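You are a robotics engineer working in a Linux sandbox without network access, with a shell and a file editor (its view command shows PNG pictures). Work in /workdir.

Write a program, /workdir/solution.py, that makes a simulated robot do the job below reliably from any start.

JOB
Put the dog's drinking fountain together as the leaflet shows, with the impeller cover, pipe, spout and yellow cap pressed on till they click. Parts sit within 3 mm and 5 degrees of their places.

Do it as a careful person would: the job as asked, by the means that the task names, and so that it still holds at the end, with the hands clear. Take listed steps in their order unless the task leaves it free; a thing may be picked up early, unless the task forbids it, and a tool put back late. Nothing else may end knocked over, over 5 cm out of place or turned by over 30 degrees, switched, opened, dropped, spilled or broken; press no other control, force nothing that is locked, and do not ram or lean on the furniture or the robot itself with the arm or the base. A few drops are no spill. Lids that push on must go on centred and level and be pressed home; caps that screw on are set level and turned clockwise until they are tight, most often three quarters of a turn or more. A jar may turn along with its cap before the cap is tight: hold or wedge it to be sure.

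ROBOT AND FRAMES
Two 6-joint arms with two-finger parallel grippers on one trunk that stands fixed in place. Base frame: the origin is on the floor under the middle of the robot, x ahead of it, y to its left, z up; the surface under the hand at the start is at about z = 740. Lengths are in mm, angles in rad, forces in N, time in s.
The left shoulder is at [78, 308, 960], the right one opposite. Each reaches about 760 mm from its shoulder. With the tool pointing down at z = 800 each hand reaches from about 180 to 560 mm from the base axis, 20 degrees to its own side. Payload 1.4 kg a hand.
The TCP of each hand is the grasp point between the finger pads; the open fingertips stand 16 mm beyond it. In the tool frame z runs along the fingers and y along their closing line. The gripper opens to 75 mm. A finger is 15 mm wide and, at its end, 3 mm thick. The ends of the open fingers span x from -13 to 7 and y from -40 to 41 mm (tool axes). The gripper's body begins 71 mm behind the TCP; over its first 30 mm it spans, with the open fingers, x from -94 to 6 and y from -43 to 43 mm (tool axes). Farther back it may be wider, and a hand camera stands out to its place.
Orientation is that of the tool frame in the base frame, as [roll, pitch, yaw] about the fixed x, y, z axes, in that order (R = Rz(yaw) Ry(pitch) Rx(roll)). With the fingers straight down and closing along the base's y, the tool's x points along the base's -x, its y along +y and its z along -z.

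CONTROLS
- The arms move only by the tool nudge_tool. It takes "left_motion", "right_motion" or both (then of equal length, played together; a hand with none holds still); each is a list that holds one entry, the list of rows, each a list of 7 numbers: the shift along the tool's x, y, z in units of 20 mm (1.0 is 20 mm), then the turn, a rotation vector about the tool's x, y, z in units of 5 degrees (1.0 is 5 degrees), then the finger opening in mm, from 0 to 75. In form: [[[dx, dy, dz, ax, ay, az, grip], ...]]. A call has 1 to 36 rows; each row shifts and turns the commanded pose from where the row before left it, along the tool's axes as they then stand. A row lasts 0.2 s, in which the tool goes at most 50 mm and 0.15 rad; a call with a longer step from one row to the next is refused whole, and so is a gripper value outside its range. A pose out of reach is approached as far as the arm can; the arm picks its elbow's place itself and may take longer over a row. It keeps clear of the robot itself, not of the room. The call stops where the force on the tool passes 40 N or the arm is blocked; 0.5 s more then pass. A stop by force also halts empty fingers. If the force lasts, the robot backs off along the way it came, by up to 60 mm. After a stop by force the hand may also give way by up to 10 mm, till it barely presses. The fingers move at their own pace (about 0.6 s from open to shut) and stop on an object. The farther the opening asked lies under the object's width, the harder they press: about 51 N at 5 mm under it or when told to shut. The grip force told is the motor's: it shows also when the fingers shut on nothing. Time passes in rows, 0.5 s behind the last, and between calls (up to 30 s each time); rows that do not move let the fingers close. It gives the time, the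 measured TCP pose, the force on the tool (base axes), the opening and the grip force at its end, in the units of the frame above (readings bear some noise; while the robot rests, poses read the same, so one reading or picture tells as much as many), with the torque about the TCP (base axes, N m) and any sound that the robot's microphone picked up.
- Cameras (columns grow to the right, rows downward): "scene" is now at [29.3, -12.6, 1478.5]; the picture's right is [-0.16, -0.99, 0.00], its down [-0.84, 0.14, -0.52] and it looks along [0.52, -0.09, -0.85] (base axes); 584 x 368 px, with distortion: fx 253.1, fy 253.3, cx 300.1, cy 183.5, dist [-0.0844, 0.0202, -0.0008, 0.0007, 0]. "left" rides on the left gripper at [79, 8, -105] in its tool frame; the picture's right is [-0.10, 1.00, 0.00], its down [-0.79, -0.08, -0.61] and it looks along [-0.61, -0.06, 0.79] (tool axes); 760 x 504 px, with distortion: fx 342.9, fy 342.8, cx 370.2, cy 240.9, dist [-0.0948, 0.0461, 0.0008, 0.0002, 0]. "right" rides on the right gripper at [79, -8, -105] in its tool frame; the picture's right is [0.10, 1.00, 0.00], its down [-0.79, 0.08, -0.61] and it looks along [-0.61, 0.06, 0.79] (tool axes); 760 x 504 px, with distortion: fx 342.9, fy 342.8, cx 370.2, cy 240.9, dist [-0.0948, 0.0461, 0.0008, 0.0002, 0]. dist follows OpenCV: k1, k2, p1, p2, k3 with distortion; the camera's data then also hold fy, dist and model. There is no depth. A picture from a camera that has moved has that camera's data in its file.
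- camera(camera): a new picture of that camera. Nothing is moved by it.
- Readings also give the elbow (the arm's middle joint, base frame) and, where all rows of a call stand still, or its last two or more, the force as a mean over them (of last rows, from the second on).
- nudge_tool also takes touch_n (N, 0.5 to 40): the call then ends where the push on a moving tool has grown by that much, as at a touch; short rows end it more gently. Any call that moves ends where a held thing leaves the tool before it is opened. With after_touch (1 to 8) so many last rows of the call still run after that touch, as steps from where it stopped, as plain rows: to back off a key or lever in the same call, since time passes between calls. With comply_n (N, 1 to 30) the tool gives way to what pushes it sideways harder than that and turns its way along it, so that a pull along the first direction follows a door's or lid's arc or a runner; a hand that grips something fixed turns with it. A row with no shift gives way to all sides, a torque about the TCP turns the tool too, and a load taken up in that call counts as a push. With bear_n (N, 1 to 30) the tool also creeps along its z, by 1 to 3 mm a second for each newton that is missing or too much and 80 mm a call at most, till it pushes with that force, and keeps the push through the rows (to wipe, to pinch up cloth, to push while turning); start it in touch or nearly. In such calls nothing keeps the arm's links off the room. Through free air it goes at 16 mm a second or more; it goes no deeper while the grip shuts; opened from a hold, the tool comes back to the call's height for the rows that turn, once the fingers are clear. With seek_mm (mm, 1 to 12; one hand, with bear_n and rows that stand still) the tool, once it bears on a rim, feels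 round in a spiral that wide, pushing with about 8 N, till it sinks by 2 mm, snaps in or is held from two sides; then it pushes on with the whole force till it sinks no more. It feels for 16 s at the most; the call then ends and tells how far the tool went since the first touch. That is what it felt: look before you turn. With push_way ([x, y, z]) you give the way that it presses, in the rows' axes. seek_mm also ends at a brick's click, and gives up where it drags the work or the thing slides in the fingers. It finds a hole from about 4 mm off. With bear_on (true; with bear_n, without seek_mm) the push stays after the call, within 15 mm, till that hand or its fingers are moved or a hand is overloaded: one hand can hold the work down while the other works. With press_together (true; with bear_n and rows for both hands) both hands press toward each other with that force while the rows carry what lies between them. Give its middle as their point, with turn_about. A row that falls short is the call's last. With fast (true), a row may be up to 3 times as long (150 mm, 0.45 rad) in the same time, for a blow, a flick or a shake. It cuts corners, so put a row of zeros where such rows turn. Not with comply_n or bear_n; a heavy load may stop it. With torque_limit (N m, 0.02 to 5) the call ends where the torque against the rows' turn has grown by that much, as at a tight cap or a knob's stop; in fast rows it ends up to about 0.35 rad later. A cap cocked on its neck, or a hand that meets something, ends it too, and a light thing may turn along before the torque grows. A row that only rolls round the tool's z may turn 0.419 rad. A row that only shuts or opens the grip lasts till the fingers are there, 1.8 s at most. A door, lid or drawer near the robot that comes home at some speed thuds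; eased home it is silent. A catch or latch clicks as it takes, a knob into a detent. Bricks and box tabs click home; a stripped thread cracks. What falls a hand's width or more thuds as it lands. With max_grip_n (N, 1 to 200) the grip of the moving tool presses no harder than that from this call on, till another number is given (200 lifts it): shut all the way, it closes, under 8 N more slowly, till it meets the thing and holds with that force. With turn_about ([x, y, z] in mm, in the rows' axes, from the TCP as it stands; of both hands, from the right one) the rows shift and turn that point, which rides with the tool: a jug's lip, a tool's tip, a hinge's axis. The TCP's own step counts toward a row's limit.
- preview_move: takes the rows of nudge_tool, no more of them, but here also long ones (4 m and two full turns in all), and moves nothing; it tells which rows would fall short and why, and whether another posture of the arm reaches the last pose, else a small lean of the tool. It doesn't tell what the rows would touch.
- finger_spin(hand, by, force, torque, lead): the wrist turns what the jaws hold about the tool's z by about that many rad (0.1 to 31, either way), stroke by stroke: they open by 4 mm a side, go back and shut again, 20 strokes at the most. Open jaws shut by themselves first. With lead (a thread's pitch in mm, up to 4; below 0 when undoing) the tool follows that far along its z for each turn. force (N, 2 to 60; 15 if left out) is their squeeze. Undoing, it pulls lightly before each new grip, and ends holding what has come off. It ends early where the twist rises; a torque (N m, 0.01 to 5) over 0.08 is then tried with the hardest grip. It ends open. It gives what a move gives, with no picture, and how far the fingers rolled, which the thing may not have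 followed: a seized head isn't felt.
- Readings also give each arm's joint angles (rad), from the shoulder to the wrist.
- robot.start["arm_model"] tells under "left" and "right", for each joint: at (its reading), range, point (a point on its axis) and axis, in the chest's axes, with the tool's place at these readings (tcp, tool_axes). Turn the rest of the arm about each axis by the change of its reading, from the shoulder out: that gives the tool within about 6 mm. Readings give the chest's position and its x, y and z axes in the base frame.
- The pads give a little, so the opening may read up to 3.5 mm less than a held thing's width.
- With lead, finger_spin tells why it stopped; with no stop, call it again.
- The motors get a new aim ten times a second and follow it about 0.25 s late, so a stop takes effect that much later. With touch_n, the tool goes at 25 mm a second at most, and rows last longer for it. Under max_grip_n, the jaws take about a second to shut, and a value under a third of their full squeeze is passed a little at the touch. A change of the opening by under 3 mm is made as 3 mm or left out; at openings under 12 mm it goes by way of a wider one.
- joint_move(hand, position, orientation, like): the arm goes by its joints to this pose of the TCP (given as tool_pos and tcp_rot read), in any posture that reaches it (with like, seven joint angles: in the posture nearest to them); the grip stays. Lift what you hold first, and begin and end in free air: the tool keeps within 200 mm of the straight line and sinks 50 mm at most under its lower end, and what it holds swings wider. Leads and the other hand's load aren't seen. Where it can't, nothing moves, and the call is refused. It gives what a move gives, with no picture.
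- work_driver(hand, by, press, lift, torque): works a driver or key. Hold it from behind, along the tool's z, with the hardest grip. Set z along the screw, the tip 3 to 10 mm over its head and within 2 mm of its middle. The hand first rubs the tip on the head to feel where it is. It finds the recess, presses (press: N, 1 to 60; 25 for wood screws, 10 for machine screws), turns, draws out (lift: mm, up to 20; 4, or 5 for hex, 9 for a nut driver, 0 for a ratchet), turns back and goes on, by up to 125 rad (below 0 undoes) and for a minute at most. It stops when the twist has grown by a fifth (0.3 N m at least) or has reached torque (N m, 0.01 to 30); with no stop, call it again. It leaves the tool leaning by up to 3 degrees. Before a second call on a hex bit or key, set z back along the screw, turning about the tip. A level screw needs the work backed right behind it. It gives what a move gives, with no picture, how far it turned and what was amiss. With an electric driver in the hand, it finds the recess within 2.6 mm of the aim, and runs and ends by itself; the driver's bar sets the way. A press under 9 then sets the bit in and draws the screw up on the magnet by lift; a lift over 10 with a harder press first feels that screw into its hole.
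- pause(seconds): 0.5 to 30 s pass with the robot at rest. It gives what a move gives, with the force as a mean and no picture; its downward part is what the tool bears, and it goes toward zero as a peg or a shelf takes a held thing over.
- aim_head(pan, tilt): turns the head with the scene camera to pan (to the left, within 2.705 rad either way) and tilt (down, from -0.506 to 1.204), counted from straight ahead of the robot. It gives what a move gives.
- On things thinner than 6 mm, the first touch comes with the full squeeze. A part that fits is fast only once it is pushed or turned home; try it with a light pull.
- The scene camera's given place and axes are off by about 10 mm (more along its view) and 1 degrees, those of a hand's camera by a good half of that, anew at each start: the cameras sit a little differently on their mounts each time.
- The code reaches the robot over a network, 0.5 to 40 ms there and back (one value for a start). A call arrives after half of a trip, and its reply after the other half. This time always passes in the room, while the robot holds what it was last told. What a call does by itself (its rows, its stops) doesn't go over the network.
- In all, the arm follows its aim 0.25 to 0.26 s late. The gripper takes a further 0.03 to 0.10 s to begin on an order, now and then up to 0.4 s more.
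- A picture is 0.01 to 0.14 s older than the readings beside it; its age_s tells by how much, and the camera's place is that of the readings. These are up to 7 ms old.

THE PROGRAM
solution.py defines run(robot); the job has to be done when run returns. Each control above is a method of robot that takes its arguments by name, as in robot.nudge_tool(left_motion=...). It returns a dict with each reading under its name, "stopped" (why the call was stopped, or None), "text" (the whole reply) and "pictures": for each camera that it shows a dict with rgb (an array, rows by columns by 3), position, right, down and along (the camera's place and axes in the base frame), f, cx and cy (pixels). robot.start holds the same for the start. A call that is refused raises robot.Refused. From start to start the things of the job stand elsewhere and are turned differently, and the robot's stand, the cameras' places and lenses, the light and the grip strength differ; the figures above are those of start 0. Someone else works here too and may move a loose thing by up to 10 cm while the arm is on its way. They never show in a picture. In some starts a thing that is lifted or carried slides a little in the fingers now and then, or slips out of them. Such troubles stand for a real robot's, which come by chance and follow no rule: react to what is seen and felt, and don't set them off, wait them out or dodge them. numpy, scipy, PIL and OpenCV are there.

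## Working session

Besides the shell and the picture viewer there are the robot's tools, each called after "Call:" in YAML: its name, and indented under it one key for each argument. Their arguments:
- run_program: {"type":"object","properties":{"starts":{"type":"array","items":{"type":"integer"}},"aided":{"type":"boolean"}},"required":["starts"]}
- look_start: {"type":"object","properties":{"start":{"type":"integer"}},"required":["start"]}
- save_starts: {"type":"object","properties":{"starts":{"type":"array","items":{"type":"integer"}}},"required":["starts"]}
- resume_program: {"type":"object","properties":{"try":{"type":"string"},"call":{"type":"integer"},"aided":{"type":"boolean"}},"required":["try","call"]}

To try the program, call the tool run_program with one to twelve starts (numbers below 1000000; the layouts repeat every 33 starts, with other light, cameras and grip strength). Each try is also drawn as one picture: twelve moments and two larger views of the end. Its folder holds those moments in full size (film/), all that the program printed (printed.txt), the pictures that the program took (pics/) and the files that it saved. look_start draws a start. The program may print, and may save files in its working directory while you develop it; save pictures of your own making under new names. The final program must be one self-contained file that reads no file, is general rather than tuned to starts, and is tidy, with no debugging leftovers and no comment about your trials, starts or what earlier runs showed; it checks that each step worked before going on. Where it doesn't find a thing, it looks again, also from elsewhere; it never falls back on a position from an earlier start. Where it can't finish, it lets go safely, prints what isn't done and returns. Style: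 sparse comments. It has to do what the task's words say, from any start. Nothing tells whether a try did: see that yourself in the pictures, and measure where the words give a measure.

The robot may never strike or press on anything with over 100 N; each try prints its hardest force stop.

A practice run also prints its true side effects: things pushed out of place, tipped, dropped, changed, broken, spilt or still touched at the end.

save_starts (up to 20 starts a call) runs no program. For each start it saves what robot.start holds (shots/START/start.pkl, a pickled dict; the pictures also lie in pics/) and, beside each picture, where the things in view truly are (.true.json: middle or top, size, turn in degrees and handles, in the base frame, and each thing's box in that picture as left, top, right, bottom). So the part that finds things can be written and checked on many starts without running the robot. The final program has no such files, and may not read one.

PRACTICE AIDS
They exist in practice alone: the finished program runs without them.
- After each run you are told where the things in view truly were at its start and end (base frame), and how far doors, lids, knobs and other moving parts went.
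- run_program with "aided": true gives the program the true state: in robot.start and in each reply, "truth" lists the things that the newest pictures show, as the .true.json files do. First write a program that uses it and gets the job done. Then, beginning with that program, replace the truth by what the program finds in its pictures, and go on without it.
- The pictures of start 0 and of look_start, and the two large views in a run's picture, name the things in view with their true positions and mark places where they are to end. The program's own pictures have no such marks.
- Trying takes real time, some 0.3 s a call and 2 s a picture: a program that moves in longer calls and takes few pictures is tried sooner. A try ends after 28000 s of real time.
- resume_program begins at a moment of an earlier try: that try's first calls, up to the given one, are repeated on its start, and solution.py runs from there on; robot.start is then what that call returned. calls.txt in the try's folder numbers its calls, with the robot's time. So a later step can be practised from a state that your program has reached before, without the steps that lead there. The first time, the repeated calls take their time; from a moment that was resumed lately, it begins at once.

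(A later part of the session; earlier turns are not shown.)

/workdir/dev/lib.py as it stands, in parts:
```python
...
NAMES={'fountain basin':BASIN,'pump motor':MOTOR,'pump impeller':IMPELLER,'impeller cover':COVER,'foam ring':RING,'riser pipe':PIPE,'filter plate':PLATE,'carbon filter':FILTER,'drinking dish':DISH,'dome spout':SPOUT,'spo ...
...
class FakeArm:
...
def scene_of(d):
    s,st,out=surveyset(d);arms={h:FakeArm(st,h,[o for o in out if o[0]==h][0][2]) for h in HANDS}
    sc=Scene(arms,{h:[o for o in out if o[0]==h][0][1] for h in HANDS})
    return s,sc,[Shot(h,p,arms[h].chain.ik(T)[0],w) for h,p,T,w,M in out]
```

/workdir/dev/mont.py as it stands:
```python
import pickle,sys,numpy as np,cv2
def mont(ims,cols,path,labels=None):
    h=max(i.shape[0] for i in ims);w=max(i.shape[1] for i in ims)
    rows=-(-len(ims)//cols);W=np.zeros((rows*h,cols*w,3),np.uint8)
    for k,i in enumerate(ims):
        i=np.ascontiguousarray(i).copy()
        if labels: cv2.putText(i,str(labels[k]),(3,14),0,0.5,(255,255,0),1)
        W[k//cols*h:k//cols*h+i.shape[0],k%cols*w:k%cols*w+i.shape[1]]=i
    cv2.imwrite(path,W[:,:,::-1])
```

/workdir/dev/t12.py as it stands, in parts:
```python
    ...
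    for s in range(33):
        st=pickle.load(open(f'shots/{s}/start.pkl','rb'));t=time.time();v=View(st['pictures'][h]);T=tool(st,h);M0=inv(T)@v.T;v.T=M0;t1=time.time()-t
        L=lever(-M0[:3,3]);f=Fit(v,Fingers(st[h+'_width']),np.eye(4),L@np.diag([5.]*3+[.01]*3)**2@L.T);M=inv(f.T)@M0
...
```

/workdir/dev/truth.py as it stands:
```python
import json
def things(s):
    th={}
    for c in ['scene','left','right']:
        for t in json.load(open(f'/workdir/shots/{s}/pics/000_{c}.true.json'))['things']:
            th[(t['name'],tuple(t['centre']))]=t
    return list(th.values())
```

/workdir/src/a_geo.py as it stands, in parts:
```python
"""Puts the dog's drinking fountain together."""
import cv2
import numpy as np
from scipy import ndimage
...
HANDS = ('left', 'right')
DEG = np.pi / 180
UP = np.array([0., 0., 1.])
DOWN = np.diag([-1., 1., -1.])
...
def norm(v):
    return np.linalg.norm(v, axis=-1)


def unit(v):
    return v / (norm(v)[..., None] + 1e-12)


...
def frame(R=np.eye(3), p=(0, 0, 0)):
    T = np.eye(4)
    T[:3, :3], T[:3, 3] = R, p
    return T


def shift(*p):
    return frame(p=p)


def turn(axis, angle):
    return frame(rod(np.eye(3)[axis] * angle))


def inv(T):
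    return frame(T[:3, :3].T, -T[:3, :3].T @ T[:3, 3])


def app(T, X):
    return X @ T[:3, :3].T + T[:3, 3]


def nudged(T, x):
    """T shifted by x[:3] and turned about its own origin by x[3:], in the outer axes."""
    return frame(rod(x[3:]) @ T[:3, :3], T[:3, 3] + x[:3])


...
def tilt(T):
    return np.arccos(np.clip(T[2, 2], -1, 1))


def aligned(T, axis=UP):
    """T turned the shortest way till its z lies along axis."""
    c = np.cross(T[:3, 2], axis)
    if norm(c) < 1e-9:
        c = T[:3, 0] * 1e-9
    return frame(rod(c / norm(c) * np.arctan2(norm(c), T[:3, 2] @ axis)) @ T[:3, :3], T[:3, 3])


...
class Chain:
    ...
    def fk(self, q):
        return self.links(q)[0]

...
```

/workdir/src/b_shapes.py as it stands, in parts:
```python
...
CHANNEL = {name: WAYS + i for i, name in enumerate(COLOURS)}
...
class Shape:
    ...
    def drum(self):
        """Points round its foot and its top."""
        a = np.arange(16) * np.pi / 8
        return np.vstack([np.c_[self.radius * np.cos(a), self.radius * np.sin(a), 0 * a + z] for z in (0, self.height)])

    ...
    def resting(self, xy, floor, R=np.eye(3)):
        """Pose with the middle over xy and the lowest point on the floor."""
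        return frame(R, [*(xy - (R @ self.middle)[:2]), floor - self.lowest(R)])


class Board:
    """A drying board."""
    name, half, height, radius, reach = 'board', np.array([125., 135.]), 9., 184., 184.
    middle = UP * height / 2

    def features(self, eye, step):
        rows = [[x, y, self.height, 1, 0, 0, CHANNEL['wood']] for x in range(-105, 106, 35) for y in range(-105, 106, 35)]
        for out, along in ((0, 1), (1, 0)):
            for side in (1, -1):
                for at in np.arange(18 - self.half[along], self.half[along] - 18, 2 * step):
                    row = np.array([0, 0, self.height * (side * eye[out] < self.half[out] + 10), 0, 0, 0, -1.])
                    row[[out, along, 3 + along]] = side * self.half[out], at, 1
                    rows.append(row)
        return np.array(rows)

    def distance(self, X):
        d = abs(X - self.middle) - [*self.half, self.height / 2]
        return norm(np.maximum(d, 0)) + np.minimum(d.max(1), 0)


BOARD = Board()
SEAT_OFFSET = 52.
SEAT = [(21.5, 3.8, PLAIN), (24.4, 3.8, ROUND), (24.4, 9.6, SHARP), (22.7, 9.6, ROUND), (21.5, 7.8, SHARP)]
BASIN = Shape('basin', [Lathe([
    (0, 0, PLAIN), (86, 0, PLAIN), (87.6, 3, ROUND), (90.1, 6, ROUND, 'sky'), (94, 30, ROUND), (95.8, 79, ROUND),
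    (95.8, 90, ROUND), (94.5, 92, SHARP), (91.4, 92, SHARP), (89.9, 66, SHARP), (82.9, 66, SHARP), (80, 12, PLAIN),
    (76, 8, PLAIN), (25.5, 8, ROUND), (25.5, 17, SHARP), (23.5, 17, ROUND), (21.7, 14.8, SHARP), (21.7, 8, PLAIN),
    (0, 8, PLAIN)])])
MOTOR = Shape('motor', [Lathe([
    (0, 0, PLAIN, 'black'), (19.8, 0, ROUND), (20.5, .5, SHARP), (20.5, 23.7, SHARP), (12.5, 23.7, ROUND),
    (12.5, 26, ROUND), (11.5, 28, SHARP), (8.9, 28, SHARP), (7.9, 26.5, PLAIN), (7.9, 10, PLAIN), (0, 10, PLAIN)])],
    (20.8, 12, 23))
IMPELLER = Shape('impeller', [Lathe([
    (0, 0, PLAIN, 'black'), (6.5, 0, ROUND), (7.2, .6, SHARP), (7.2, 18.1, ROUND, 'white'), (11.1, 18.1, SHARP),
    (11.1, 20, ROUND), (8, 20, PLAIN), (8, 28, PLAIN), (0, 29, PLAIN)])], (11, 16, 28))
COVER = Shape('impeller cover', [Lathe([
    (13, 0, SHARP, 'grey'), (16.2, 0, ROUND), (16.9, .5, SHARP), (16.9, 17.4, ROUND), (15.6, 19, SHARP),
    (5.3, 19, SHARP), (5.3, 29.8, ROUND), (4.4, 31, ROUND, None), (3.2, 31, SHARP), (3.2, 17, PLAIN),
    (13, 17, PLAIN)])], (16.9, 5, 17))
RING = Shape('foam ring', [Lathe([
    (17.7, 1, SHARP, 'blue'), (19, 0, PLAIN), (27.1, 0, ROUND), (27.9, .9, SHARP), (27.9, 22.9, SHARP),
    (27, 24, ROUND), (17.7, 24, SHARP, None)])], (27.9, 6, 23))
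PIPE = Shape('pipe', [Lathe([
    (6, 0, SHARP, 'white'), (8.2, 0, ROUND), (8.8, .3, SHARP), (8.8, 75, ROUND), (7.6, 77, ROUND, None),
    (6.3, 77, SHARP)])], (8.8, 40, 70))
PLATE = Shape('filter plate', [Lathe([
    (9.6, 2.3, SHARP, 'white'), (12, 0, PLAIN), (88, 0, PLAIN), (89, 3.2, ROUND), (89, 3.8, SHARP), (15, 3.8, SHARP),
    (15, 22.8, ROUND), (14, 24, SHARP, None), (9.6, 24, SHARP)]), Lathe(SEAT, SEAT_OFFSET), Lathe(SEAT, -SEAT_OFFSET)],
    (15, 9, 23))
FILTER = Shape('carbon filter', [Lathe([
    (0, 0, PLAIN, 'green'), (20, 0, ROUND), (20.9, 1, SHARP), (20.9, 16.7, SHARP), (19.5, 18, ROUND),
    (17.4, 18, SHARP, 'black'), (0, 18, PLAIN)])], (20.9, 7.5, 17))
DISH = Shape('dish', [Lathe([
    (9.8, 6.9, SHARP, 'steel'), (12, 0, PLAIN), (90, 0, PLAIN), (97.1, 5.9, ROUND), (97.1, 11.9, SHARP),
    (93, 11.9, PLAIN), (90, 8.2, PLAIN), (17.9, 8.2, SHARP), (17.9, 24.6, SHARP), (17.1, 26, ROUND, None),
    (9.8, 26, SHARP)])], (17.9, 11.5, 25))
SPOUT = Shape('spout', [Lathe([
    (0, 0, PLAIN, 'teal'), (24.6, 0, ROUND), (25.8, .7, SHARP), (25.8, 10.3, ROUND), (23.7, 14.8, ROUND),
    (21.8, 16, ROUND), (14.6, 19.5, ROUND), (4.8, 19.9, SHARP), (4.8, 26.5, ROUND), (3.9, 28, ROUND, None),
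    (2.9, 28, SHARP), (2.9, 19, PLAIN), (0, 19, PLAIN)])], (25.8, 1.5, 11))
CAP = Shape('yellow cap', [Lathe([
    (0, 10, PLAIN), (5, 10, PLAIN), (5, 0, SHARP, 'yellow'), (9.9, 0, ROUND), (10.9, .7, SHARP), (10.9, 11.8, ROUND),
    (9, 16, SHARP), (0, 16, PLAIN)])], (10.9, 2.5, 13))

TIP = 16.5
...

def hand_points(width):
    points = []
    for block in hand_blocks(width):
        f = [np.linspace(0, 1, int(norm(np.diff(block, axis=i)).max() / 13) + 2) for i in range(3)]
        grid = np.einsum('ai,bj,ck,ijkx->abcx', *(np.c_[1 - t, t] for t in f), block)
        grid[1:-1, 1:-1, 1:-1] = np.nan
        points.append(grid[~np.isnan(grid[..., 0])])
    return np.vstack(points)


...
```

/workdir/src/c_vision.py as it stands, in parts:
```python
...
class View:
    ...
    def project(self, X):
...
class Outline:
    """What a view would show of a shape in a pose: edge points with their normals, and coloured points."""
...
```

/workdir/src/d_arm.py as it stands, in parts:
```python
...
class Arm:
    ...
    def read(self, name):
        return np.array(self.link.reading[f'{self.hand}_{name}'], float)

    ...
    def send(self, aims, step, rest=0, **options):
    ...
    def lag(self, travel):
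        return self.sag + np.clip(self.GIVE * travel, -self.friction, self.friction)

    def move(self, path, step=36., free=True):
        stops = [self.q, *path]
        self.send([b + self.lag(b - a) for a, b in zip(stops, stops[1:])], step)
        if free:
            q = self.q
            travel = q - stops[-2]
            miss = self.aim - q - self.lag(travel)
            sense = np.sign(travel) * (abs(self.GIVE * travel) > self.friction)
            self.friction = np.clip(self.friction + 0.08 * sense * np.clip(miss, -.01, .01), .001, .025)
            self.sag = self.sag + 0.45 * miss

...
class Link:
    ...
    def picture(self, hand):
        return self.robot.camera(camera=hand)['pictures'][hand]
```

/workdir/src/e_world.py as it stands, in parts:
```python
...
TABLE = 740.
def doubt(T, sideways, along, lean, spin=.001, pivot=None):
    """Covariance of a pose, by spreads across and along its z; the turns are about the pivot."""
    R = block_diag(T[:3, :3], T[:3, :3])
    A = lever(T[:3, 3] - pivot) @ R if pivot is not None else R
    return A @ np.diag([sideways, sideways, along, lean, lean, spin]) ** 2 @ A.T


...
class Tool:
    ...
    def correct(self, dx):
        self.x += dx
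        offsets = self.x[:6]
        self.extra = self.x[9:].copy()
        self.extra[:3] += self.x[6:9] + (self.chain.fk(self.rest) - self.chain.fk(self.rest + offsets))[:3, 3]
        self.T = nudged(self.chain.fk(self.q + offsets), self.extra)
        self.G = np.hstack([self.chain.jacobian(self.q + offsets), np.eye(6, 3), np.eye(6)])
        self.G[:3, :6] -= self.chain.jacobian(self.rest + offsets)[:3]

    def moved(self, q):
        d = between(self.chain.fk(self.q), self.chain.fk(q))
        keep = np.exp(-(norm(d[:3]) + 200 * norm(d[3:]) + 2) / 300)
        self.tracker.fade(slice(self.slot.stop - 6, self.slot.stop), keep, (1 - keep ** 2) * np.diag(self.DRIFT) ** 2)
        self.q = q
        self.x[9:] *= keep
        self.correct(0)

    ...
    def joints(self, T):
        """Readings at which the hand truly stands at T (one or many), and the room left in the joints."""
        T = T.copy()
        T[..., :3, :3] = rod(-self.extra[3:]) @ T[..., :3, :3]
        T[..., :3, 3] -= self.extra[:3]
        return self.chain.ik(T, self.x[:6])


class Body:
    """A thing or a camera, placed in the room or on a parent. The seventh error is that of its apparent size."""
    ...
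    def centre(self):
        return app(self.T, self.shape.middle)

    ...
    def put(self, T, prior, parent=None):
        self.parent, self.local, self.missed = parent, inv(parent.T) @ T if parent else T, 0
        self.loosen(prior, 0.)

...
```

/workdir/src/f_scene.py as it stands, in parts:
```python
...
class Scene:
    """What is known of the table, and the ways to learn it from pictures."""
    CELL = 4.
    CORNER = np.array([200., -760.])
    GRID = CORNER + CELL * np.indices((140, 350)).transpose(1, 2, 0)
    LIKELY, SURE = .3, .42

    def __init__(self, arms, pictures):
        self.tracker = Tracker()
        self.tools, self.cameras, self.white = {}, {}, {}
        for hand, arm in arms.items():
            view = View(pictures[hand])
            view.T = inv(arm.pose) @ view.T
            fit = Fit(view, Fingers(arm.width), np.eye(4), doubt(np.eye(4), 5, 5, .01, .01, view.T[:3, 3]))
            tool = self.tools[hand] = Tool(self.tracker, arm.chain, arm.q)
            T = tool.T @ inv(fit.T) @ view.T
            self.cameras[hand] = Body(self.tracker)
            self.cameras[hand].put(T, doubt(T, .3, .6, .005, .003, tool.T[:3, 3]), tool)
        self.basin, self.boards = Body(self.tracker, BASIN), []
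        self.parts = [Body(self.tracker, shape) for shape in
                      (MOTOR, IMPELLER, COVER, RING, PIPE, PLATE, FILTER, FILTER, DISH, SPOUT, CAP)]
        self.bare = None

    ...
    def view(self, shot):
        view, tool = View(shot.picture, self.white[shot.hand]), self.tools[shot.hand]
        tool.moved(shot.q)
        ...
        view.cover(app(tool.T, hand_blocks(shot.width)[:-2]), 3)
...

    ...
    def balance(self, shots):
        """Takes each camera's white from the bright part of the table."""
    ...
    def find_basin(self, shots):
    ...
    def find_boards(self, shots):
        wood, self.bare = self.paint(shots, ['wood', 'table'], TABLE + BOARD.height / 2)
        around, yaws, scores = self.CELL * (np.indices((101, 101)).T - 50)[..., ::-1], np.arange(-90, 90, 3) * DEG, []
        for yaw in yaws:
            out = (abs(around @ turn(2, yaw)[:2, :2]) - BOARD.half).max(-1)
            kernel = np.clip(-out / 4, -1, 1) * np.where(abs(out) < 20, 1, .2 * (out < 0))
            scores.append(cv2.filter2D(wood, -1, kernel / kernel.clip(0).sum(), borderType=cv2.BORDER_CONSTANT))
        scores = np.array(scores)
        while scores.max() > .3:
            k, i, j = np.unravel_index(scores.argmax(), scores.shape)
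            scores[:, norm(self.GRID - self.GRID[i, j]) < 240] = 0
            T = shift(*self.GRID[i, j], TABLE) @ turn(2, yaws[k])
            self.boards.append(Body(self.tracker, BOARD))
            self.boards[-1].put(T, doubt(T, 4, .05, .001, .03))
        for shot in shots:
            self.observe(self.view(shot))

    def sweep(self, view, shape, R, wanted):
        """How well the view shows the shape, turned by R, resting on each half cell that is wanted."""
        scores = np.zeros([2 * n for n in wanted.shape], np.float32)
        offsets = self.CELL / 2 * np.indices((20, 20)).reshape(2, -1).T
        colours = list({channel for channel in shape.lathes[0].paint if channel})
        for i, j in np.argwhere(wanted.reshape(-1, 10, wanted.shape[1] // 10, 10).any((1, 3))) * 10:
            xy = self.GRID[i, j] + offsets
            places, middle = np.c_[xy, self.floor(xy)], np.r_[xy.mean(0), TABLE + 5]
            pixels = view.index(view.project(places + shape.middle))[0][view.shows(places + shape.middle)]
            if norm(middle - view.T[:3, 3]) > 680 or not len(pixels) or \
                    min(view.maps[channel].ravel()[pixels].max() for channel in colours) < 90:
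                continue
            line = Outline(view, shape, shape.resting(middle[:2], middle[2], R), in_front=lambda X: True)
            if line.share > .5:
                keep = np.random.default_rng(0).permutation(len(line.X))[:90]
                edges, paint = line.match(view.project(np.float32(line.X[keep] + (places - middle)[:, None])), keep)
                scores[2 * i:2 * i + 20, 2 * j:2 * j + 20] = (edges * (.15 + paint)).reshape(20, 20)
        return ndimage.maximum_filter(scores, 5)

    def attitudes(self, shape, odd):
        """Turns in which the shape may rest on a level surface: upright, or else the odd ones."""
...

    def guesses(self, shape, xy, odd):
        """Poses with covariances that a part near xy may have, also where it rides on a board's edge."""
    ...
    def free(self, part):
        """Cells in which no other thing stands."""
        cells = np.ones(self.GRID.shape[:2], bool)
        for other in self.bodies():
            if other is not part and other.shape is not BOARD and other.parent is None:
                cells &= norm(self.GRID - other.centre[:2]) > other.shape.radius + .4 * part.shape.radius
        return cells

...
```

```bash
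cd /workdir; cat > src/g_plan.py <<'E'


# ---------------------------------------------------------------- planning

class Step:
    """How a part goes on: onto which host, how high on it, over what stroke, and how hard it is held."""

    def __init__(self, host, height, stroke, force, clicks=False):
        self.host, self.height, self.stroke, self.force, self.clicks = host, height, stroke, force, clicks


STEPS = {
    MOTOR: Step(BASIN, 8., 9, 30),
    IMPELLER: Step(MOTOR, 10., 18, 20),
    COVER: Step(MOTOR, 23.7, 16, 50, clicks=True),
    RING: Step(COVER, 0., 31, 4),
    PIPE: Step(COVER, 19., 12, 50, clicks=True),
    PLATE: Step(BASIN, 66., 62, 50),
    FILTER: Step(PLATE, 3.8, 6, 25),
    DISH: Step(BASIN, 86., 42, 50),
    SPOUT: Step(PIPE, 65., 12, 50, clicks=True),
    CAP: Step(SPOUT, 20., 8, 50, clicks=True),
}


class Move:
    """One pick and one set-down: the hand, its pose on the part, and the spot unless it is the part's seat."""

    def __init__(self, cost=np.inf, hand=None, grasp=None, spot=None):
        self.cost, self.hand, self.grasp, self.spot = cost, hand, grasp, spot

    def __lt__(self, other):
        return self.cost < other.cost


class Planner:
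    SPINS = np.array([turn(2, a) for a in np.arange(24) * np.pi / 12])
    LEANS = np.array([0, 7, 14, 21, 28, 35, 42, 49, -10, -20, -30]) * DEG
    ODD_LEANS = np.array([28, 35, 42, 49, 56, -21, -30, -38, 120, 130, 140, 150, -120, -130, -140, -150]) * DEG
    RELAY = 1.2

    def __init__(self, scene):
        self.scene = scene

    @staticmethod
    def opening(shape, gap):
        return min(2 * (shape.grip[0] + gap), 75)

    @staticmethod
    def grasp(shape, lean):
        """The tool's pose on a part, with the pads on its band."""
        _, low, high = shape.grip
        R = turn(1, -lean)[:3, :3] @ DOWN
        depth = min((high - low) / 2, 8)
        if abs(lean) > np.pi / 2:
            return frame(R, UP * (low + high) / 2 - R[:, 2] * (TIP - 5))
        tips = min(R[2] @ [x, 0, depth] for x in (-6, 7))
        return frame(R, UP * (low - tips) - R[:, 2] * (TIP - depth))

    def clearance(self, T, width, skip=None):
        points = hand_points(round(width))
        X = app(T, points)
        gap = np.minimum(X[:, 2] - TABLE, 25)
        for body in self.scene.bodies():
            near = norm(X - body.centre) < body.shape.reach + 15
            near &= X[:, 2] < body.centre[2] + min(body.shape.reach, 60) + 15
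            if body is not skip and near.any():
                gap[near] = np.minimum(gap[near], body.shape.distance(app(inv(body.T), X[near])))
        return (gap - 1.2 - .03 * norm(points - [0, 0, TIP])).min()

    def best(self, hand, T, grasp, width, rise, skip=None):
        """The cheapest turn of a grasp about the axis of a part at T: cost and grasp."""
        tool = self.scene.tools[hand]
        grasps = turn(2, np.arctan2(T[2, 1], T[2, 0])) @ self.SPINS @ grasp
        poses = T @ grasps
        q, room = tool.joints(poses)
        room = np.minimum(room, tool.joints(shift(0, 0, rise) @ poses)[1] + .02)
        costs = 8 * (.16 - room).clip(0) + 1.2 * abs(q[:, 4] - np.pi / 2) + .2 * abs(q[:, 5]) ** 2 + abs(poses[:, 2, 1])
        costs[(room < .04) | (poses[:, 2, 2] > -.5)] = np.inf
        found = np.inf, None
        for k in np.argsort(costs):
            if costs[k] >= found[0]:
                break
            clear = self.clearance(poses[k], width, skip)
            cost = costs[k] + .25 * max(3 - clear, 0) + 2 * max(-clear, 0) ** 2 + 2 * (clear < 0)
            if cost < found[0] and clear > -1.5:
                found = cost, grasps[k]
        return found

    def host(self, part):
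        return next(body for body in self.scene.bodies() if body.shape is STEPS[part.shape].host)

    def seat(self, part):
        """Where the part belongs."""
        host, x = self.host(part), 0.
        if part.shape is FILTER:
            taken = [other.local[0, 3] for other in self.scene.parts if other.parent is host and other is not part]
            x = -np.sign(taken[0]) * SEAT_OFFSET if taken else SEAT_OFFSET
        return aligned(host.T @ shift(x, 0, STEPS[part.shape].height))

    def setting(self, hand, part, spot, grasp):
        """Cost and grasp for setting a part down on a spot, or on its seat."""
        T, rise = (self.seat(part), STEPS[part.shape].stroke + 12) if spot is None else (spot, 25)
        return self.best(hand, T, grasp, self.opening(part.shape, 4), rise, part)

    def leg(self, part, spot, leans, known):
        """The best move from where the part is to the spot; known keeps the costs of ends already tried."""
        best, shape = Move(), part.shape
        for hand in HANDS:
            for lean in leans:
                firm = spot is None and STEPS[shape].clicks
                cost = abs(lean) * (2.5 if firm else 1) * (1.5 if lean < 0 else 1)
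                if cost >= best.cost:
                    continue
                grasp = self.grasp(shape, lean)
                start, end = (hand, lean, part.T.tobytes()), (hand, lean, 'to', spot is None or spot.tobytes())
                if start not in known:
                    known[start] = self.best(hand, part.T, grasp, self.opening(shape, 6), 35)
                if cost + known[start][0] < best.cost:
                    if end not in known:
                        known[end] = self.setting(hand, part, spot, grasp)
                    best = min(best, Move(cost + known[start][0] + known[end][0], hand, known[start][1], spot))
        return best

    def spots(self, part, reach):
        """Free level places, best first, for arms that each want it within some reach."""
        scene, radius = self.scene, part.shape.radius
        xy = scene.GRID[::3, ::3][scene.firm[::3, ::3]]
        ring = part.shape.drum()[:16, :2] / radius
        floor, inner = scene.floor(xy), scene.floor(xy[:, None] + ring * (min(radius, 30) + 10))
        level = (inner == floor[:, None]).all(1) & (scene.floor(xy[:, None] + ring * (radius + 8)).max(1) == floor)
        room = np.min([norm(xy - other.centre[:2]) - other.shape.radius - radius for other in scene.bodies()
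                       if other is not part and other.shape is not BOARD], 0)
        cost = (60 - room).clip(0) * .6 + .01 * norm(xy - scene.basin.T[:2, 3])
        for hand, (near, far) in reach.items():
            distance = norm(xy - scene.tools[hand].chain.base)
            cost += (distance - far).clip(0) + (near - distance).clip(0)
        cost[~level | (room < 14)] = np.inf
        while np.isfinite(cost).any():
            yield xy[cost.argmin()]
            cost[norm(xy - xy[cost.argmin()]) < 45] = np.inf

    def plan(self, part):
        """The next move for a loose part: to its seat, to where the other arm reaches, or more upright."""
        known, shape, here = {}, part.shape, part.local
        if tilt(part.T) > 40 * DEG:
            return self.righting(part)
        best = self.leg(part, None, self.LEANS, known)
        for xy in islice(self.spots(part, {hand: (250, 440) for hand in HANDS}), 5):
            if best.cost < self.RELAY + .4:
                break
            first = self.leg(part, shape.resting(xy, self.scene.floor(xy)), self.LEANS, known)
            if first.cost + self.RELAY < best.cost:
                part.local = first.spot
                first.cost += self.RELAY + self.leg(part, None, self.LEANS, known).cost
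                part.local = here
                best = min(best, first)
        return best

    def righting(self, part):
        hand = min(HANDS, key=lambda hand: norm(part.T[:2, 3] - self.scene.tools[hand].chain.base))
        places, known = list(islice(self.spots(part, {hand: (380, 450)}), 4)), {}
        for odd in (False, True):
            turns = [R for R in self.scene.attitudes(part.shape, odd) if R[2, 2] > max(part.T[2, 2] + .4, -.5)]
            best = min((self.leg(part, part.shape.resting(xy, self.scene.floor(xy), R), self.ODD_LEANS, known)
                        for xy in places for R in turns), default=Move())
            if best.hand:
                return best
        return best

    def raised(self, hand, T, z):
        """Joint angles that put the hand about over T at height z, drawn in or leant as far as need be."""
        tool = self.scene.tools[hand]
        inward = unit(np.r_[tool.chain.base - T[:2, 3], 0])
        q, room = tool.joints(np.array([shift(*(inward * d + UP * (z - T[2, 3]))) @ T for d in range(0, 140, 7)]))
        free = np.flatnonzero(room > .02)
        q = q[free[0] if len(free) else room.argmax()]
        return q.clip(tool.chain.limits[:, 0] + .02, tool.chain.limits[:, 1] - .02)

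    def route(self, hand, T, load=None):
        """Joint angles that lead over everything on the table, to above T."""
        tool, bodies = self.scene.tools[hand], self.scene.bodies()
        top = max(app(body.T, body.shape.drum())[:, 2].max() for body in bodies if body.shape is not BOARD and body is not load)
        points = np.vstack([hand_points(75), *([app(load.local, load.shape.drum())] if load else [])])
        z = top + 28 - min((points @ pose[2, :3]).min() for pose in (tool.T, T))
        first, last = self.raised(hand, tool.T, max(z, tool.T[2, 3])), self.raised(hand, T, max(z, T[2, 3]))
        path = list(np.linspace(first, last, 2 + int(abs(last - first)[1:3].max() / .3)))
        for i, q in enumerate(path[1:-1], 1):
            pose = tool.truly(q)
            path[i] = self.raised(hand, pose, max(pose[2, 3], top + 28 - (points @ pose[2, :3]).min()))
        return path
E
python3 - <<'E'
p='/workdir/src/a_geo.py';s=open(p).read()
s=s.replace('import cv2\n','from functools import lru_cache\nfrom itertools import islice\n\nimport cv2\n',1);open(p,'w').write(s)
p='/workdir/src/b_shapes.py';s=open(p).read()
s=s.replace('def hand_points','@lru_cache(None)\ndef hand_points').replace('(25.8, 1.5, 11)','(25.8, 2.5, 11)').replace('(10.9, 2.5, 13)','(10.9, 3, 13)');open(p,'w').write(s)
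p='/workdir/src/e_world.py';s=open(p).read()
s=s.replace("        self.T = nudged(self.chain.fk(self.q + offsets), self.extra)\n","        self.T = self.truly(self.q)\n")
s=s.replace("    def moved(self, q):","    def truly(self, q):\n        return nudged(self.chain.fk(q + self.x[:6]), self.extra)\n\n    def moved(self, q):");open(p,'w').write(s)
p='/workdir/src/f_scene.py';s=open(p).read()
s=s.replace("self.bare = None","self.firm = None").replace("wood, self.bare = self.paint","wood, bare = self.paint")
s=s.replace('''            self.boards[-1].put(T, doubt(T, 4, .05, .001, .03))
''','''            self.boards[-1].put(T, doubt(T, 4, .05, .001, .03))
        covered = (self.floor(self.GRID) > TABLE) | (norm(self.GRID - self.basin.T[:2, 3]) < 125)
        labels = ndimage.label(ndimage.binary_erosion((bare > .6) | ndimage.binary_dilation(covered, iterations=4),
                                                      iterations=9))[0]
        self.firm = np.isin(labels, labels[covered & (labels > 0)]) & (self.GRID[..., 0] < self.basin.T[0, 3] + 60)
''');open(p,'w').write(s)
p='/workdir/src/d_arm.py';s=open(p).read()
s=s.replace('''        stops = [self.q, *path]
        self.send([b + self.lag(b - a) for a, b in zip(stops, stops[1:])], step)
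        if free:
            q = self.q
            travel = q - stops[-2]
''','''        aims, travel = [], 0
        for a, b in zip([self.q, *path], path):
            travel = b - a + np.where(travel * (b - a) > 0, travel, 0)
            aims.append(b + self.lag(travel))
        self.send(aims, step)
        if free:
            q = self.q
            travel = travel + q - path[-1]
''');open(p,'w').write(s)
E
cat > dev/t25.py <<'E'
# plan offline on true layouts
from lib import *
def fake(s):
    st=pickle.load(open(f'shots/{s}/start.pkl','rb'));arms={h:FakeArm(st,h,tool(st,h)) for h in HANDS};sc=Scene(arms,st['pictures']);th=things(s)
    used=[]
    for t in th:
        c=np.array(t['centre'],float)
        if t['name']=='drying board':
            b=Body(sc.tracker,BOARD);T=shift(*c[:2],740)@turn(2,(t['yaw']+90)*DEG);b.put(T,np.eye(6));sc.boards.append(b)
    for t in th:
        c=np.array(t['centre'],float)
        if t['name'] not in NAMES:continue
        sh=NAMES[t['name']];b=sc.basin if sh is BASIN else [p for p in sc.parts if p.shape is sh and p.local is None][0]
        g=sc.guesses(sh,c[:2],t['tilt']>40) if sh is not BASIN else [(sh.resting(c[:2],740),0)]
        b.put(min((x[0] for x in g),key=lambda T:abs(tilt(T)/DEG-t['tilt'])),np.eye(6))
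    x0=min(app(b.T,np.array([[125,135,0],[125,-135,0],[-125,135,0],[-125,-135,0.]]))[:,0].min() for b in sc.boards)
    sc.firm=(sc.GRID[...,0]>x0-30)&(sc.GRID[...,0]<sc.basin.T[0,3]+60)
    return sc,th
for s in map(int,sys.argv[1:]):
    sc,th=fake(s);pl=Planner(sc);out=[];t0=time.time();lf=[t for t in th if t['name']=='leaflet'];lc=999
    for p in sc.parts:
        if p.local is None:
            p.put(p.shape.resting(sc.basin.T[:2,3]+[0,-200],749),np.eye(6))
        o=p.shape.name[-4:]+':'
        for k in range(4):
            m=pl.plan(p)
            if not m.hand:o+='FAIL';break
            tl=p.T@m.grasp;o+='%s%d(%.1f)'%(m.hand[0],np.degrees(np.arccos(-m.grasp[2,2])),m.cost)
            if lf:
                X=app(turn(2,-(lf[0]['yaw']+90)*DEG),app(tl,hand_points(60))-lf[0]['centre']);n=abs(X[:,1])<225
                if n.any(): lc=min(lc,(-96+.36*(X[n,2]+132)-X[n,0]).min())
            if m.spot is None:break
            p.put(m.spot,np.eye(6))
        p.put(pl.seat(p),np.eye(6),pl.host(p));out.append(o)
    print(s,'%.0fs'%(time.time()-t0),' '.join(out),'leaf %d'%lc,flush=True)
E
export OMP_NUM_THREADS=1 OPENBLAS_NUM_THREADS=1; seq 0 32 | xargs -P2 -n17 python3 dev/t25.py 2>&1 | sort -n
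```

```text
0 2s otor:r7(0.7) ller:r27(1.2) over:r27(1.4) ring:r7(0.1) pipe:l42(1.9) late:l42(0.8) lter:l0(2.4)r21(1.1) lter:l0(2.1)r7(0.9) dish:r21(0.9) pout:r14(1.5)  cap:r14(1.3) leaf 999
1 2s otor:r14(0.8) ller:r21(1.1) over:l35(1.7) ring:r14(0.3) pipe:l35(1.7) late:l42(0.8) lter:l0(2.7)r21(1.5) lter:l0(2.1)r7(0.9) dish:r21(0.9) pout:r35(2.3)  cap:r21(1.7) leaf 999
2 1s otor:r14(0.8) ller:l14(0.9) over:l14(1.1) ring:r7(0.2) pipe:l21(1.0) late:l21(0.4) lter:l21(1.4) lter:l7(0.9) dish:r7(0.6) pout:r0(0.7)  cap:r0(0.7) leaf 999
3 2s otor:r7(1.2) ller:l27(1.2) over:l27(1.3) ring:r7(0.1) pipe:l27(1.3) late:l35(0.7) lter:l0(2.4)r21(1.2) lter:l21(1.3) dish:r21(0.8) pout:r0(1.1)  cap:r14(1.3) leaf 999
4 1s otor:l14(0.8) ller:l14(0.9) over:l0(0.6) ring:r21(0.5) pipe:l14(0.6) late:l21(0.4) lter:l21(1.3) lter:l7(1.0) dish:r27(1.0) pout:r27(2.1)  cap:r27(2.1) leaf 999
5 2s otor:r7(1.1) ller:r21(1.1) over:l35(1.6) ring:r7(0.6) pipe:l35(1.7) late:l42(0.8) lter:l0(2.4)r21(1.2) lter:r7(1.5) dish:r14(0.7) pout:r0(1.2)  cap:r14(1.4) leaf 999
6 2s otor:r7(1.2) ller:l27(1.2) over:l27(1.4) ring:r27(1.0) pipe:l35(1.7) late:l35(0.8) lter:l0(2.4)r21(1.2) lter:l21(1.3) dish:r21(0.9) pout:r0(1.3)  cap:r14(1.3) leaf 999
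7 2s otor:r14(0.7) ller:r7(0.8) over:r0(0.7) ring:r27(0.9) pipe:l21(0.9) late:l21(0.5) lter:l0(2.8)r14(1.0) lter:l14(1.2) dish:r7(0.6) pout:r14(1.1)  cap:r7(1.0) leaf -12
8 2s otor:l27(1.3) ller:r14(0.9) over:r21(1.3) ring:r7(0.2) pipe:l21(1.6)r0(0.0) late:l35(0.7) lter:l0(2.0)r7(0.8) lter:l21(1.9) dish:r7(0.6) pout:r0(0.8)  cap:FAIL leaf 999
9 3s otor:r7(1.1) ller:l49(1.2)r14(0.9) over:l21(1.1) ring:r7(0.1) pipe:l27(1.3) late:l27(0.6) lter:l0(2.0)r7(0.8) lter:r21(1.1) dish:r21(0.8) pout:r0(0.7)  cap:r0(0.7) leaf 999
10 2s otor:r7(0.7) ller:r14(0.9) over:r21(1.1) ring:r7(0.2) pipe:r35(1.7) late:l42(0.8) lter:l0(2.3)r21(1.1) lter:r21(1.9) dish:r14(0.7) pout:r0(1.0)  cap:r0(1.3) leaf 999
11 2s otor:r7(0.7) ller:r21(1.1) over:r21(1.4) ring:r7(0.4) pipe:r27(1.4) late:l35(0.9) lter:r14(1.0) lter:l0(2.1)r7(0.8) dish:r0(0.5) pout:r0(0.1)  cap:r0(0.9) leaf -2
12 2s otor:r21(0.9) ller:l21(1.1) over:l21(2.4) ring:r7(0.2) pipe:l21(1.0) late:l27(0.6) lter:l0(2.3)r21(1.1) lter:l14(1.2) dish:r14(0.7) pout:r14(1.3)  cap:r14(1.3) leaf 999
13 1s otor:r7(0.7) ller:r14(0.9) over:r21(1.4) ring:r7(0.2) pipe:l35(1.6) late:l42(0.9) lter:l0(2.9)r14(1.0) lter:r21(1.3) dish:r14(0.7) pout:r14(1.4)  cap:r0(1.2) leaf 999
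14 2s otor:r21(1.3) ller:r21(1.0) over:r35(1.7) ring:r21(0.5) pipe:l42(2.1) late:l42(0.9) lter:l14(5.0)r35(3.5) lter:r21(2.3) dish:r27(1.0) pout:r35(2.5)  cap:r27(2.0) leaf 999
15 1s otor:r7(0.7) ller:r27(1.2) over:r14(0.7) ring:r7(0.3) pipe:l49(2.3)r0(0.2) late:l27(1.9)r7(0.2) lter:l0(2.3)r14(1.0) lter:r21(1.2) dish:r35(1.1) pout:r49(2.3)  cap:r7(1.2) leaf 999
16 1s otor:r14(0.8) ller:l0(0.6) over:l0(0.1) ring:r7(0.1) pipe:l0(0.2) late:l0(0.1) lter:l7(1.5) lter:l7(0.9) dish:r0(0.4) pout:r0(0.7)  cap:r0(0.7) leaf 12
17 1s otor:l7(0.7) ller:l0(0.7) over:l0(0.2) ring:r7(0.2) pipe:l7(0.3) late:l14(0.3) lter:l14(1.0) lter:l7(1.0) dish:r0(0.4) pout:r0(0.7)  cap:r0(0.7) leaf 33
18 2s otor:l21(0.9) ller:l21(1.0) over:l21(1.2) ring:r7(0.1) pipe:l27(1.3) late:l27(0.5) lter:l0(2.1)r7(0.8) lter:l21(1.3) dish:r21(0.8) pout:r21(1.2)  cap:r0(0.8) leaf 999
19 2s otor:r7(1.0) ller:l21(1.0) over:l21(1.0) ring:r7(0.1) pipe:r27(1.3) late:l27(0.5) lter:l0(2.2)r14(1.0) lter:l14(1.6) dish:r7(0.6) pout:r0(0.8)  cap:FAIL leaf 46
20 1s otor:l7(0.7) ller:l0(0.6) over:l0(0.3) ring:r7(0.5) pipe:l0(0.3) late:l0(0.1) lter:l7(0.9) lter:l7(1.3) dish:r7(0.6) pout:r7(1.0)  cap:r7(1.0) leaf 999
21 2s otor:l35(1.4) ller:r21(1.0) over:l35(1.7) ring:r21(0.4) pipe:l35(1.7) late:l42(0.8) lter:l0(5.1)r27(3.3) lter:l0(2.1)r7(0.9) dish:r21(0.9) pout:r21(1.7)  cap:r21(1.7) leaf 999
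22 1s otor:l7(0.7) ller:l0(0.7) over:l0(0.2) ring:r7(0.1) pipe:l0(0.2) late:l7(0.2) lter:l14(1.0) lter:l7(0.9) dish:r0(0.4) pout:r0(0.7)  cap:r0(0.7) leaf 24
23 1s otor:l7(0.7) ller:l7(0.7) over:l7(0.4) ring:r7(0.2) pipe:l21(0.9) late:l14(0.3) lter:l21(1.2) lter:l7(1.0) dish:r7(0.6) pout:r0(0.8)  cap:r0(1.0) leaf 999
24 2s otor:l14(1.2) ller:r14(0.9) over:r0(0.7) ring:r7(0.1) pipe:l21(1.0) late:l21(0.4) lter:l21(2.0) lter:l14(1.1) dish:r0(0.4) pout:r0(0.7)  cap:r0(0.7) leaf 64
25 2s otor:l21(0.9) ller:l21(1.0) over:l21(1.0) ring:r7(0.1) pipe:l21(1.0) late:l27(0.6) lter:l0(2.2)r14(1.0) lter:l14(1.2) dish:r21(1.0) pout:r0(0.9)  cap:r7(1.0) leaf 999
26 2s otor:r7(1.2) ller:r0(0.6) over:r21(1.0) ring:r7(0.1) pipe:l21(1.6)r0(0.0) late:l42(0.9) lter:l0(2.0)r7(0.8) lter:r21(1.9) dish:r7(0.6) pout:r0(0.9)  cap:r14(1.4) leaf 999
27 1s otor:l7(1.1) ller:l0(0.7) over:l0(0.2) ring:r7(0.2) pipe:l0(0.3) late:l7(0.1) lter:l14(1.0) lter:l7(0.9) dish:r0(0.4) pout:r14(1.1)  cap:r0(0.7) leaf -7
28 2s otor:r14(0.7) ller:r14(0.9) over:r0(1.5) ring:l21(0.5) pipe:l21(1.0) late:l27(0.6) lter:l0(2.2)r14(1.0) lter:l14(1.1) dish:r7(0.6) pout:r0(0.9)  cap:r7(1.0) leaf 61
29 2s otor:l7(0.7) ller:l0(0.7) over:l0(0.1) ring:r7(0.2) pipe:l0(0.2) late:l7(0.1) lter:l14(1.7) lter:l7(0.9) dish:r0(0.5) pout:r0(0.7)  cap:r0(0.8) leaf 999
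30 3s otor:r14(0.8) ller:l21(1.0) over:l21(1.0) ring:r7(0.2) pipe:l27(1.3) late:l27(0.5) lter:l0(2.4)r14(1.0) lter:l21(1.3) dish:r7(0.6) pout:r14(1.3)  cap:r7(1.0) leaf 999
31 2s otor:l21(0.9) ller:l21(1.0) over:l21(2.4) ring:r7(0.1) pipe:l21(1.0) late:l27(0.6) lter:l0(2.3)r21(1.1) lter:l14(1.2) dish:r14(0.7) pout:r0(0.9)  cap:r14(1.3) leaf 999
32 2s otor:r21(0.9) ller:l27(1.2) over:r0(0.6) ring:r7(0.2) pipe:l27(1.3) late:l35(0.7) lter:l0(2.2)r14(1.0) lter:l21(1.3) dish:r27(1.0) pout:r21(1.7)  cap:r0(0.9) leaf 999
```

```bash
cd /workdir; python3 - <<'E'
import sys;sys.path.insert(0,'dev')
from lib import *
for s in range(33):
    th=things(s);b=[t for t in th if t['name']=='fountain basin'][0]['centre']
    for t in th:
        if t['name']=='leaflet':print(s,b,t['centre'],t['yaw'],t['size'],'far parts',sorted([(int(u['centre'][0]),int(u['centre'][1]),u['name'][-5:]) for u in th if u['name'] in NAMES])[-2:])
print({t['name'] for s in range(33) for t in things(s)})
s,sc,shots=scene_of('runs/011_start49');sc.balance(shots);sc.find_basin(shots);sc.find_boards(shots)
lf=[t for t in things(16) if t['name']=='leaflet'][0]
ims=[]
for sl in (22,27):
  for k in (3,5):
    v=sc.view(shots[k]);a=sl*DEG
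    uu,vv=np.meshgrid(np.arange(240,-240,-1.),np.arange(330,-20,-1.))
    X=np.dstack([lf['centre'][0]-96.5+vv*np.sin(a),lf['centre'][1]+uu,740+vv*np.cos(a)])
    ims.append(cv2.remap(v.rgb,v.project(X).astype(np.float32),None,cv2.INTER_LINEAR))
mont(ims,2,'out/a.png')
E
```

```text
7 [440.0, -65.0, 786.0] [679.0, -85.0, 873.0] -90.0 [420.0, 193.0, 265.0] far parts [(506, -421, ' dish'), (521, -261, 'spout')]
11 [464.0, -137.0, 786.0] [685.0, -163.0, 873.0] -91.0 [420.0, 193.0, 265.0] far parts [(490, 59, ' pipe'), (514, -308, 'spout')]
16 [359.0, -27.0, 786.0] [655.0, -9.0, 873.0] -90.0 [420.0, 193.0, 265.0] far parts [(485, -370, 't cap'), (514, 161, ' pipe')]
17 [383.0, -41.0, 786.0] [671.0, 24.0, 873.0] -90.0 [420.0, 193.0, 265.0] far parts [(491, -280, 't cap'), (495, 146, ' pipe')]
19 [451.0, -82.0, 786.0] [694.0, -93.0, 873.0] -88.0 [420.0, 193.0, 265.0] far parts [(496, -299, 'spout'), (517, 269, 'plate')]
22 [382.0, -36.0, 786.0] [684.0, -52.0, 873.0] -93.0 [420.0, 193.0, 265.0] far parts [(482, -222, 'spout'), (489, 140, ' pipe')]
24 [408.0, -91.0, 786.0] [702.0, -81.0, 873.0] -90.0 [420.0, 193.0, 265.0] far parts [(501, -440, ' dish'), (514, 98, ' pipe')]
27 [375.0, -40.0, 786.0] [670.0, -58.0, 873.0] -86.0 [420.0, 193.0, 265.0] far parts [(505, 157, ' pipe'), (528, -329, 'spout')]
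28 [451.0, -71.0, 786.0] [684.0, -92.0, 873.0] -93.0 [420.0, 193.0, 265.0] far parts [(501, -473, ' dish'), (514, 262, 'plate')]
{'impeller cover', 'foam ring', 'drying board', 'drinking dish', 'fountain basin', 'riser pipe', 'dome spout', 'spout cap', 'carbon filter', 'filter plate', 'leaflet', 'pump impeller', 'pump motor'}
```

View /workdir/out/a.png

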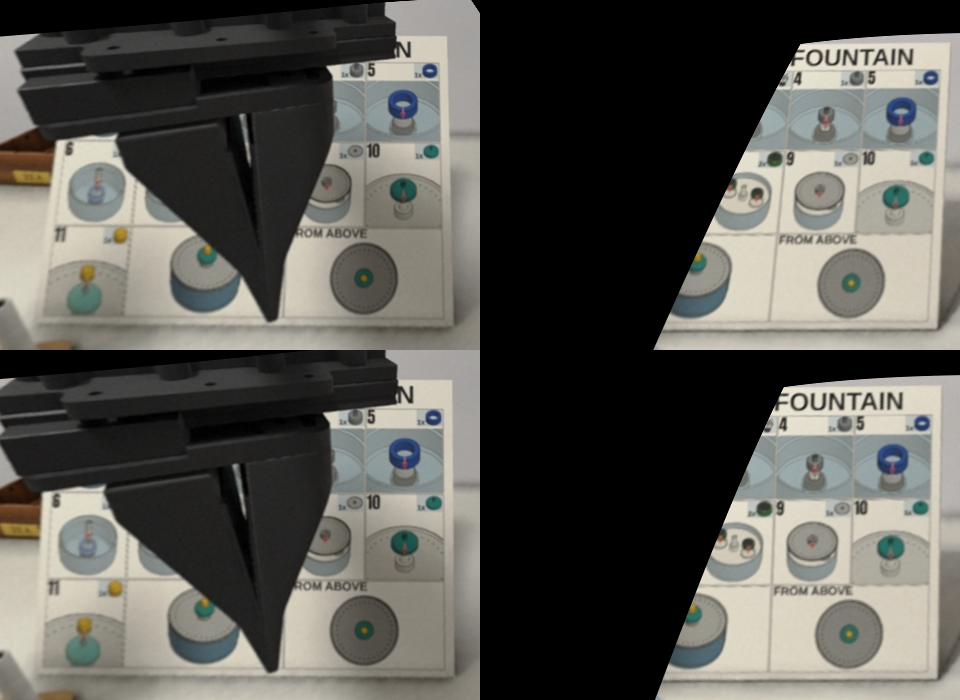

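```bash
cd /workdir; python3 - <<'E'
p='/workdir/src/b_shapes.py';s=open(p).read()
s=s.replace('''BOARD = Board()
''','''class Leaflet:
    """The sheet that leans back behind the parts: its outline, its blue band and its round picture."""
    rise, across = np.array([np.sin(.45), 0, np.cos(.45)]), np.array([0., 1., 0.])
    middle = 146 * rise

    def features(self, eye, step):
        rows = [(u, v, 1, 0, -1) for v in (0, 292) for u in range(-200, 201, 12)]
        rows += [(u, v, 0, 1, -1) for u in (-210, 210) for v in range(8, 290, 10)]
        rows += [(u, v, 1, 0, -1) for v in (178, 238) for u in range(-195, 115, 16)]
        rows += [(35 * np.cos(a) - 117, 35 * np.sin(a) + 43, -np.sin(a), np.cos(a), -1) for a in np.arange(0, 6.2, .3)]
        rows += [(u + 81 * k, v, 1, 0, CHANNEL['sky']) for k in range(4) for u in (-192, -132) for v in (190, 226)]
        rows, plane = np.array(rows), np.array([self.across, self.rise])
        return np.c_[rows[:, :2] @ plane, rows[:, 2:4] @ plane, rows[:, 4]]

    def distance(self, X):
        return np.max([X @ np.cross(self.rise, self.across), abs(X[:, 1]) - 210, X[:, 2] - 265], 0)


BOARD, LEAFLET = Board(), Leaflet()
''');open(p,'w').write(s)
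p='/workdir/src/f_scene.py';s=open(p).read()
s=s.replace("self.firm = None","self.firm = self.leaflet = None")
s=s.replace('''    def sweep(self''','''    def find_leaflet(self, shots):
        start = shift(*self.basin.T[:3, 3])
        views = sorted(map(self.view, shots), key=lambda view: -Outline(view, LEAFLET, start @ shift(170, 0, 0)).count)[:3]
        best = self.LIKELY
        for x in range(110, 270, 40):
            for y in range(-120, 121, 60):
                T, scores = start @ shift(x, y, 0), []
                for view, spread in zip(views, (22, 5, 5)):
                    fit = Fit(view, LEAFLET, T, doubt(T, spread, 1, .01, .04), [self.basin])
                    T = fit.T
                    scores.append(fit.score)
                    if fit.score < .7 * best:
                        break
                if sum(scores) / 3 > best:
                    best, self.leaflet = sum(scores) / 3, T

    def sweep(self''')
s=s.replace('''        cells = np.ones(self.GRID.shape[:2], bool)
''','''        cells = np.ones(self.GRID.shape[:2], bool)
        if self.leaflet is not None:
            local = (self.GRID - self.leaflet[:2, 3]) @ self.leaflet[:2, :2]
            cells = (local[..., 0] < 0) | (abs(local[..., 1]) > 215 + local[..., 0])
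''');open(p,'w').write(s)
p='/workdir/src/g_plan.py';s=open(p).read()
s=s.replace('''        points = hand_points(round(width))
        X = app(T, points)
        gap = np.minimum(X[:, 2] - TABLE, 25)
''','''        """By how much the hand keeps its least margins at T, and by how much it misses comfortable ones."""
        points = hand_points(round(width))
        X = app(T, points)
        gap = np.minimum(X[:, 2] - TABLE, 25)
        if self.scene.leaflet is not None:
            gap = np.minimum(gap, LEAFLET.distance(app(inv(self.scene.leaflet), X)) - 5)
''').replace('''        return (gap - 1.2 - .03 * norm(points - [0, 0, TIP])).min()
''','''        far = norm(points - [0, 0, TIP]).clip(0, 130)
        return (gap - 1.2 - .03 * far).min(), (1 + .1 * far - gap).max().clip(0)
''').replace('''            clear = self.clearance(poses[k], width, skip)
            cost = costs[k] + .25 * max(3 - clear, 0) + 2 * max(-clear, 0) ** 2 + 2 * (clear < 0)
''','''            clear, tight = self.clearance(poses[k], width, skip)
            cost = costs[k] + .12 * tight + 2 * max(-clear, 0)
''');open(p,'w').write(s)
E
cat > dev/t26.py <<'E'
from lib import *
for d in sys.argv[1:]:
    s,sc,shots=scene_of(d);sc.balance(shots);sc.find_basin(shots);sc.find_boards(shots);t0=time.time();sc.find_leaflet(shots)
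    lf=[t for t in things(s%33) if t['name']=='leaflet'];T=sc.leaflet
    print(s,None if T is None else (T[:3,3]+[96.5,0,0],round(np.degrees(np.arctan2(T[1,0],T[0,0])))),lf and (lf[0]['centre'],lf[0]['yaw']+90),sc.basin.T[:2,3],'%.1fs'%(time.time()-t0))
E
export OMP_NUM_THREADS=1 OPENBLAS_NUM_THREADS=1; ls -d runs/01[01]_* | xargs -P2 -n8 python3 dev/t26.py;  python3 dev/t25.py 0 8 14 15 19 21 | sort -n
```

```text
42 None [] [ 404.88 -130.57] 0.6s
44 (array([ 686.37, -168.17,  743.27]), 1) ([685.0, -163.0, 873.0], -1.0) [ 464.25 -138.49] 0.7s
47 (array([807.88, -73.96, 742.75]), -3) [] [555.26 -76.66] 0.7s
48 None [] [ 510.38 -201.28] 0.8s
49 (array([665.46, -17.72, 743.36]), -4) ([655.0, -9.0, 873.0], 0.0) [360.54 -26.71] 0.8s
52 None ([694.0, -93.0, 873.0], 2.0) [453.13 -81.79] 0.8s
54 None [] [528.85 -77.84] 0.7s
65 (array([797.79, -83.08, 740.94]), 5) [] [ 456.31 -110.83] 0.7s
33 None [] [ 507.1  -131.53] 0.9s
37 (array([737.14, 193.5 , 740.2 ]), -1) [] [486.06  31.9 ] 0.9s
41 None [] [ 437.26 -145.62] 0.8s
42 None [] [ 403.67 -128.71] 0.9s
35 None [] [404.25 -82.58] 0.6s
37 (array([736.78, 178.53, 739.76]), -9) [] [488.97  30.29] 0.5s
40 None ([679.0, -85.0, 873.0], 0.0) [441.05 -65.69] 0.7s
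41 None [] [ 437.45 -147.04] 0.7s
0 1s otor:r14(0.4) ller:r27(0.7) over:r27(1.4) ring:r7(0.1) pipe:l42(1.9) late:l42(0.8) lter:r35(1.6) lter:l35(1.2) dish:r21(0.5) pout:r14(1.0)  cap:r14(0.7) leaf 999
8 1s otor:r14(0.9) ller:r14(0.4) over:r21(1.3) ring:r7(0.2) pipe:l21(1.6)r0(0.0) late:l35(0.7) lter:r35(1.1) lter:l27(0.9) dish:r7(0.2) pout:r0(0.3)  cap:FAIL leaf 999
14 2s otor:r27(1.6) ller:r21(0.5) over:r35(1.7) ring:r21(0.5) pipe:l42(2.1) late:l42(0.9) lter:l14(2.6)r35(1.2) lter:l27(1.2) dish:r27(0.6) pout:r35(2.5)  cap:r27(1.3) leaf 999
15 1s otor:r14(0.4) ller:r27(0.7) over:r14(0.7) ring:r7(0.3) pipe:l49(2.3)r0(0.2) late:l27(1.9)r7(0.2) lter:l0(1.7)r14(0.5) lter:r21(0.6) dish:r35(0.8) pout:r49(2.3)  cap:r0(0.5) leaf 999
19 1s otor:r14(0.6) ller:l21(0.5) over:l21(1.0) ring:r7(0.1) pipe:l27(1.3) late:l27(0.5) lter:l27(1.5) lter:r21(1.1) dish:r7(0.2) pout:r0(0.4)  cap:FAIL leaf 46
21 1s otor:l0(1.6)r14(0.3) ller:r21(0.5) over:l35(1.7) ring:r21(0.4) pipe:l35(1.7) late:l42(0.8) lter:l0(2.7)r27(0.9) lter:l27(0.8) dish:r21(0.5) pout:r21(1.2)  cap:r21(1.0) leaf 999
```

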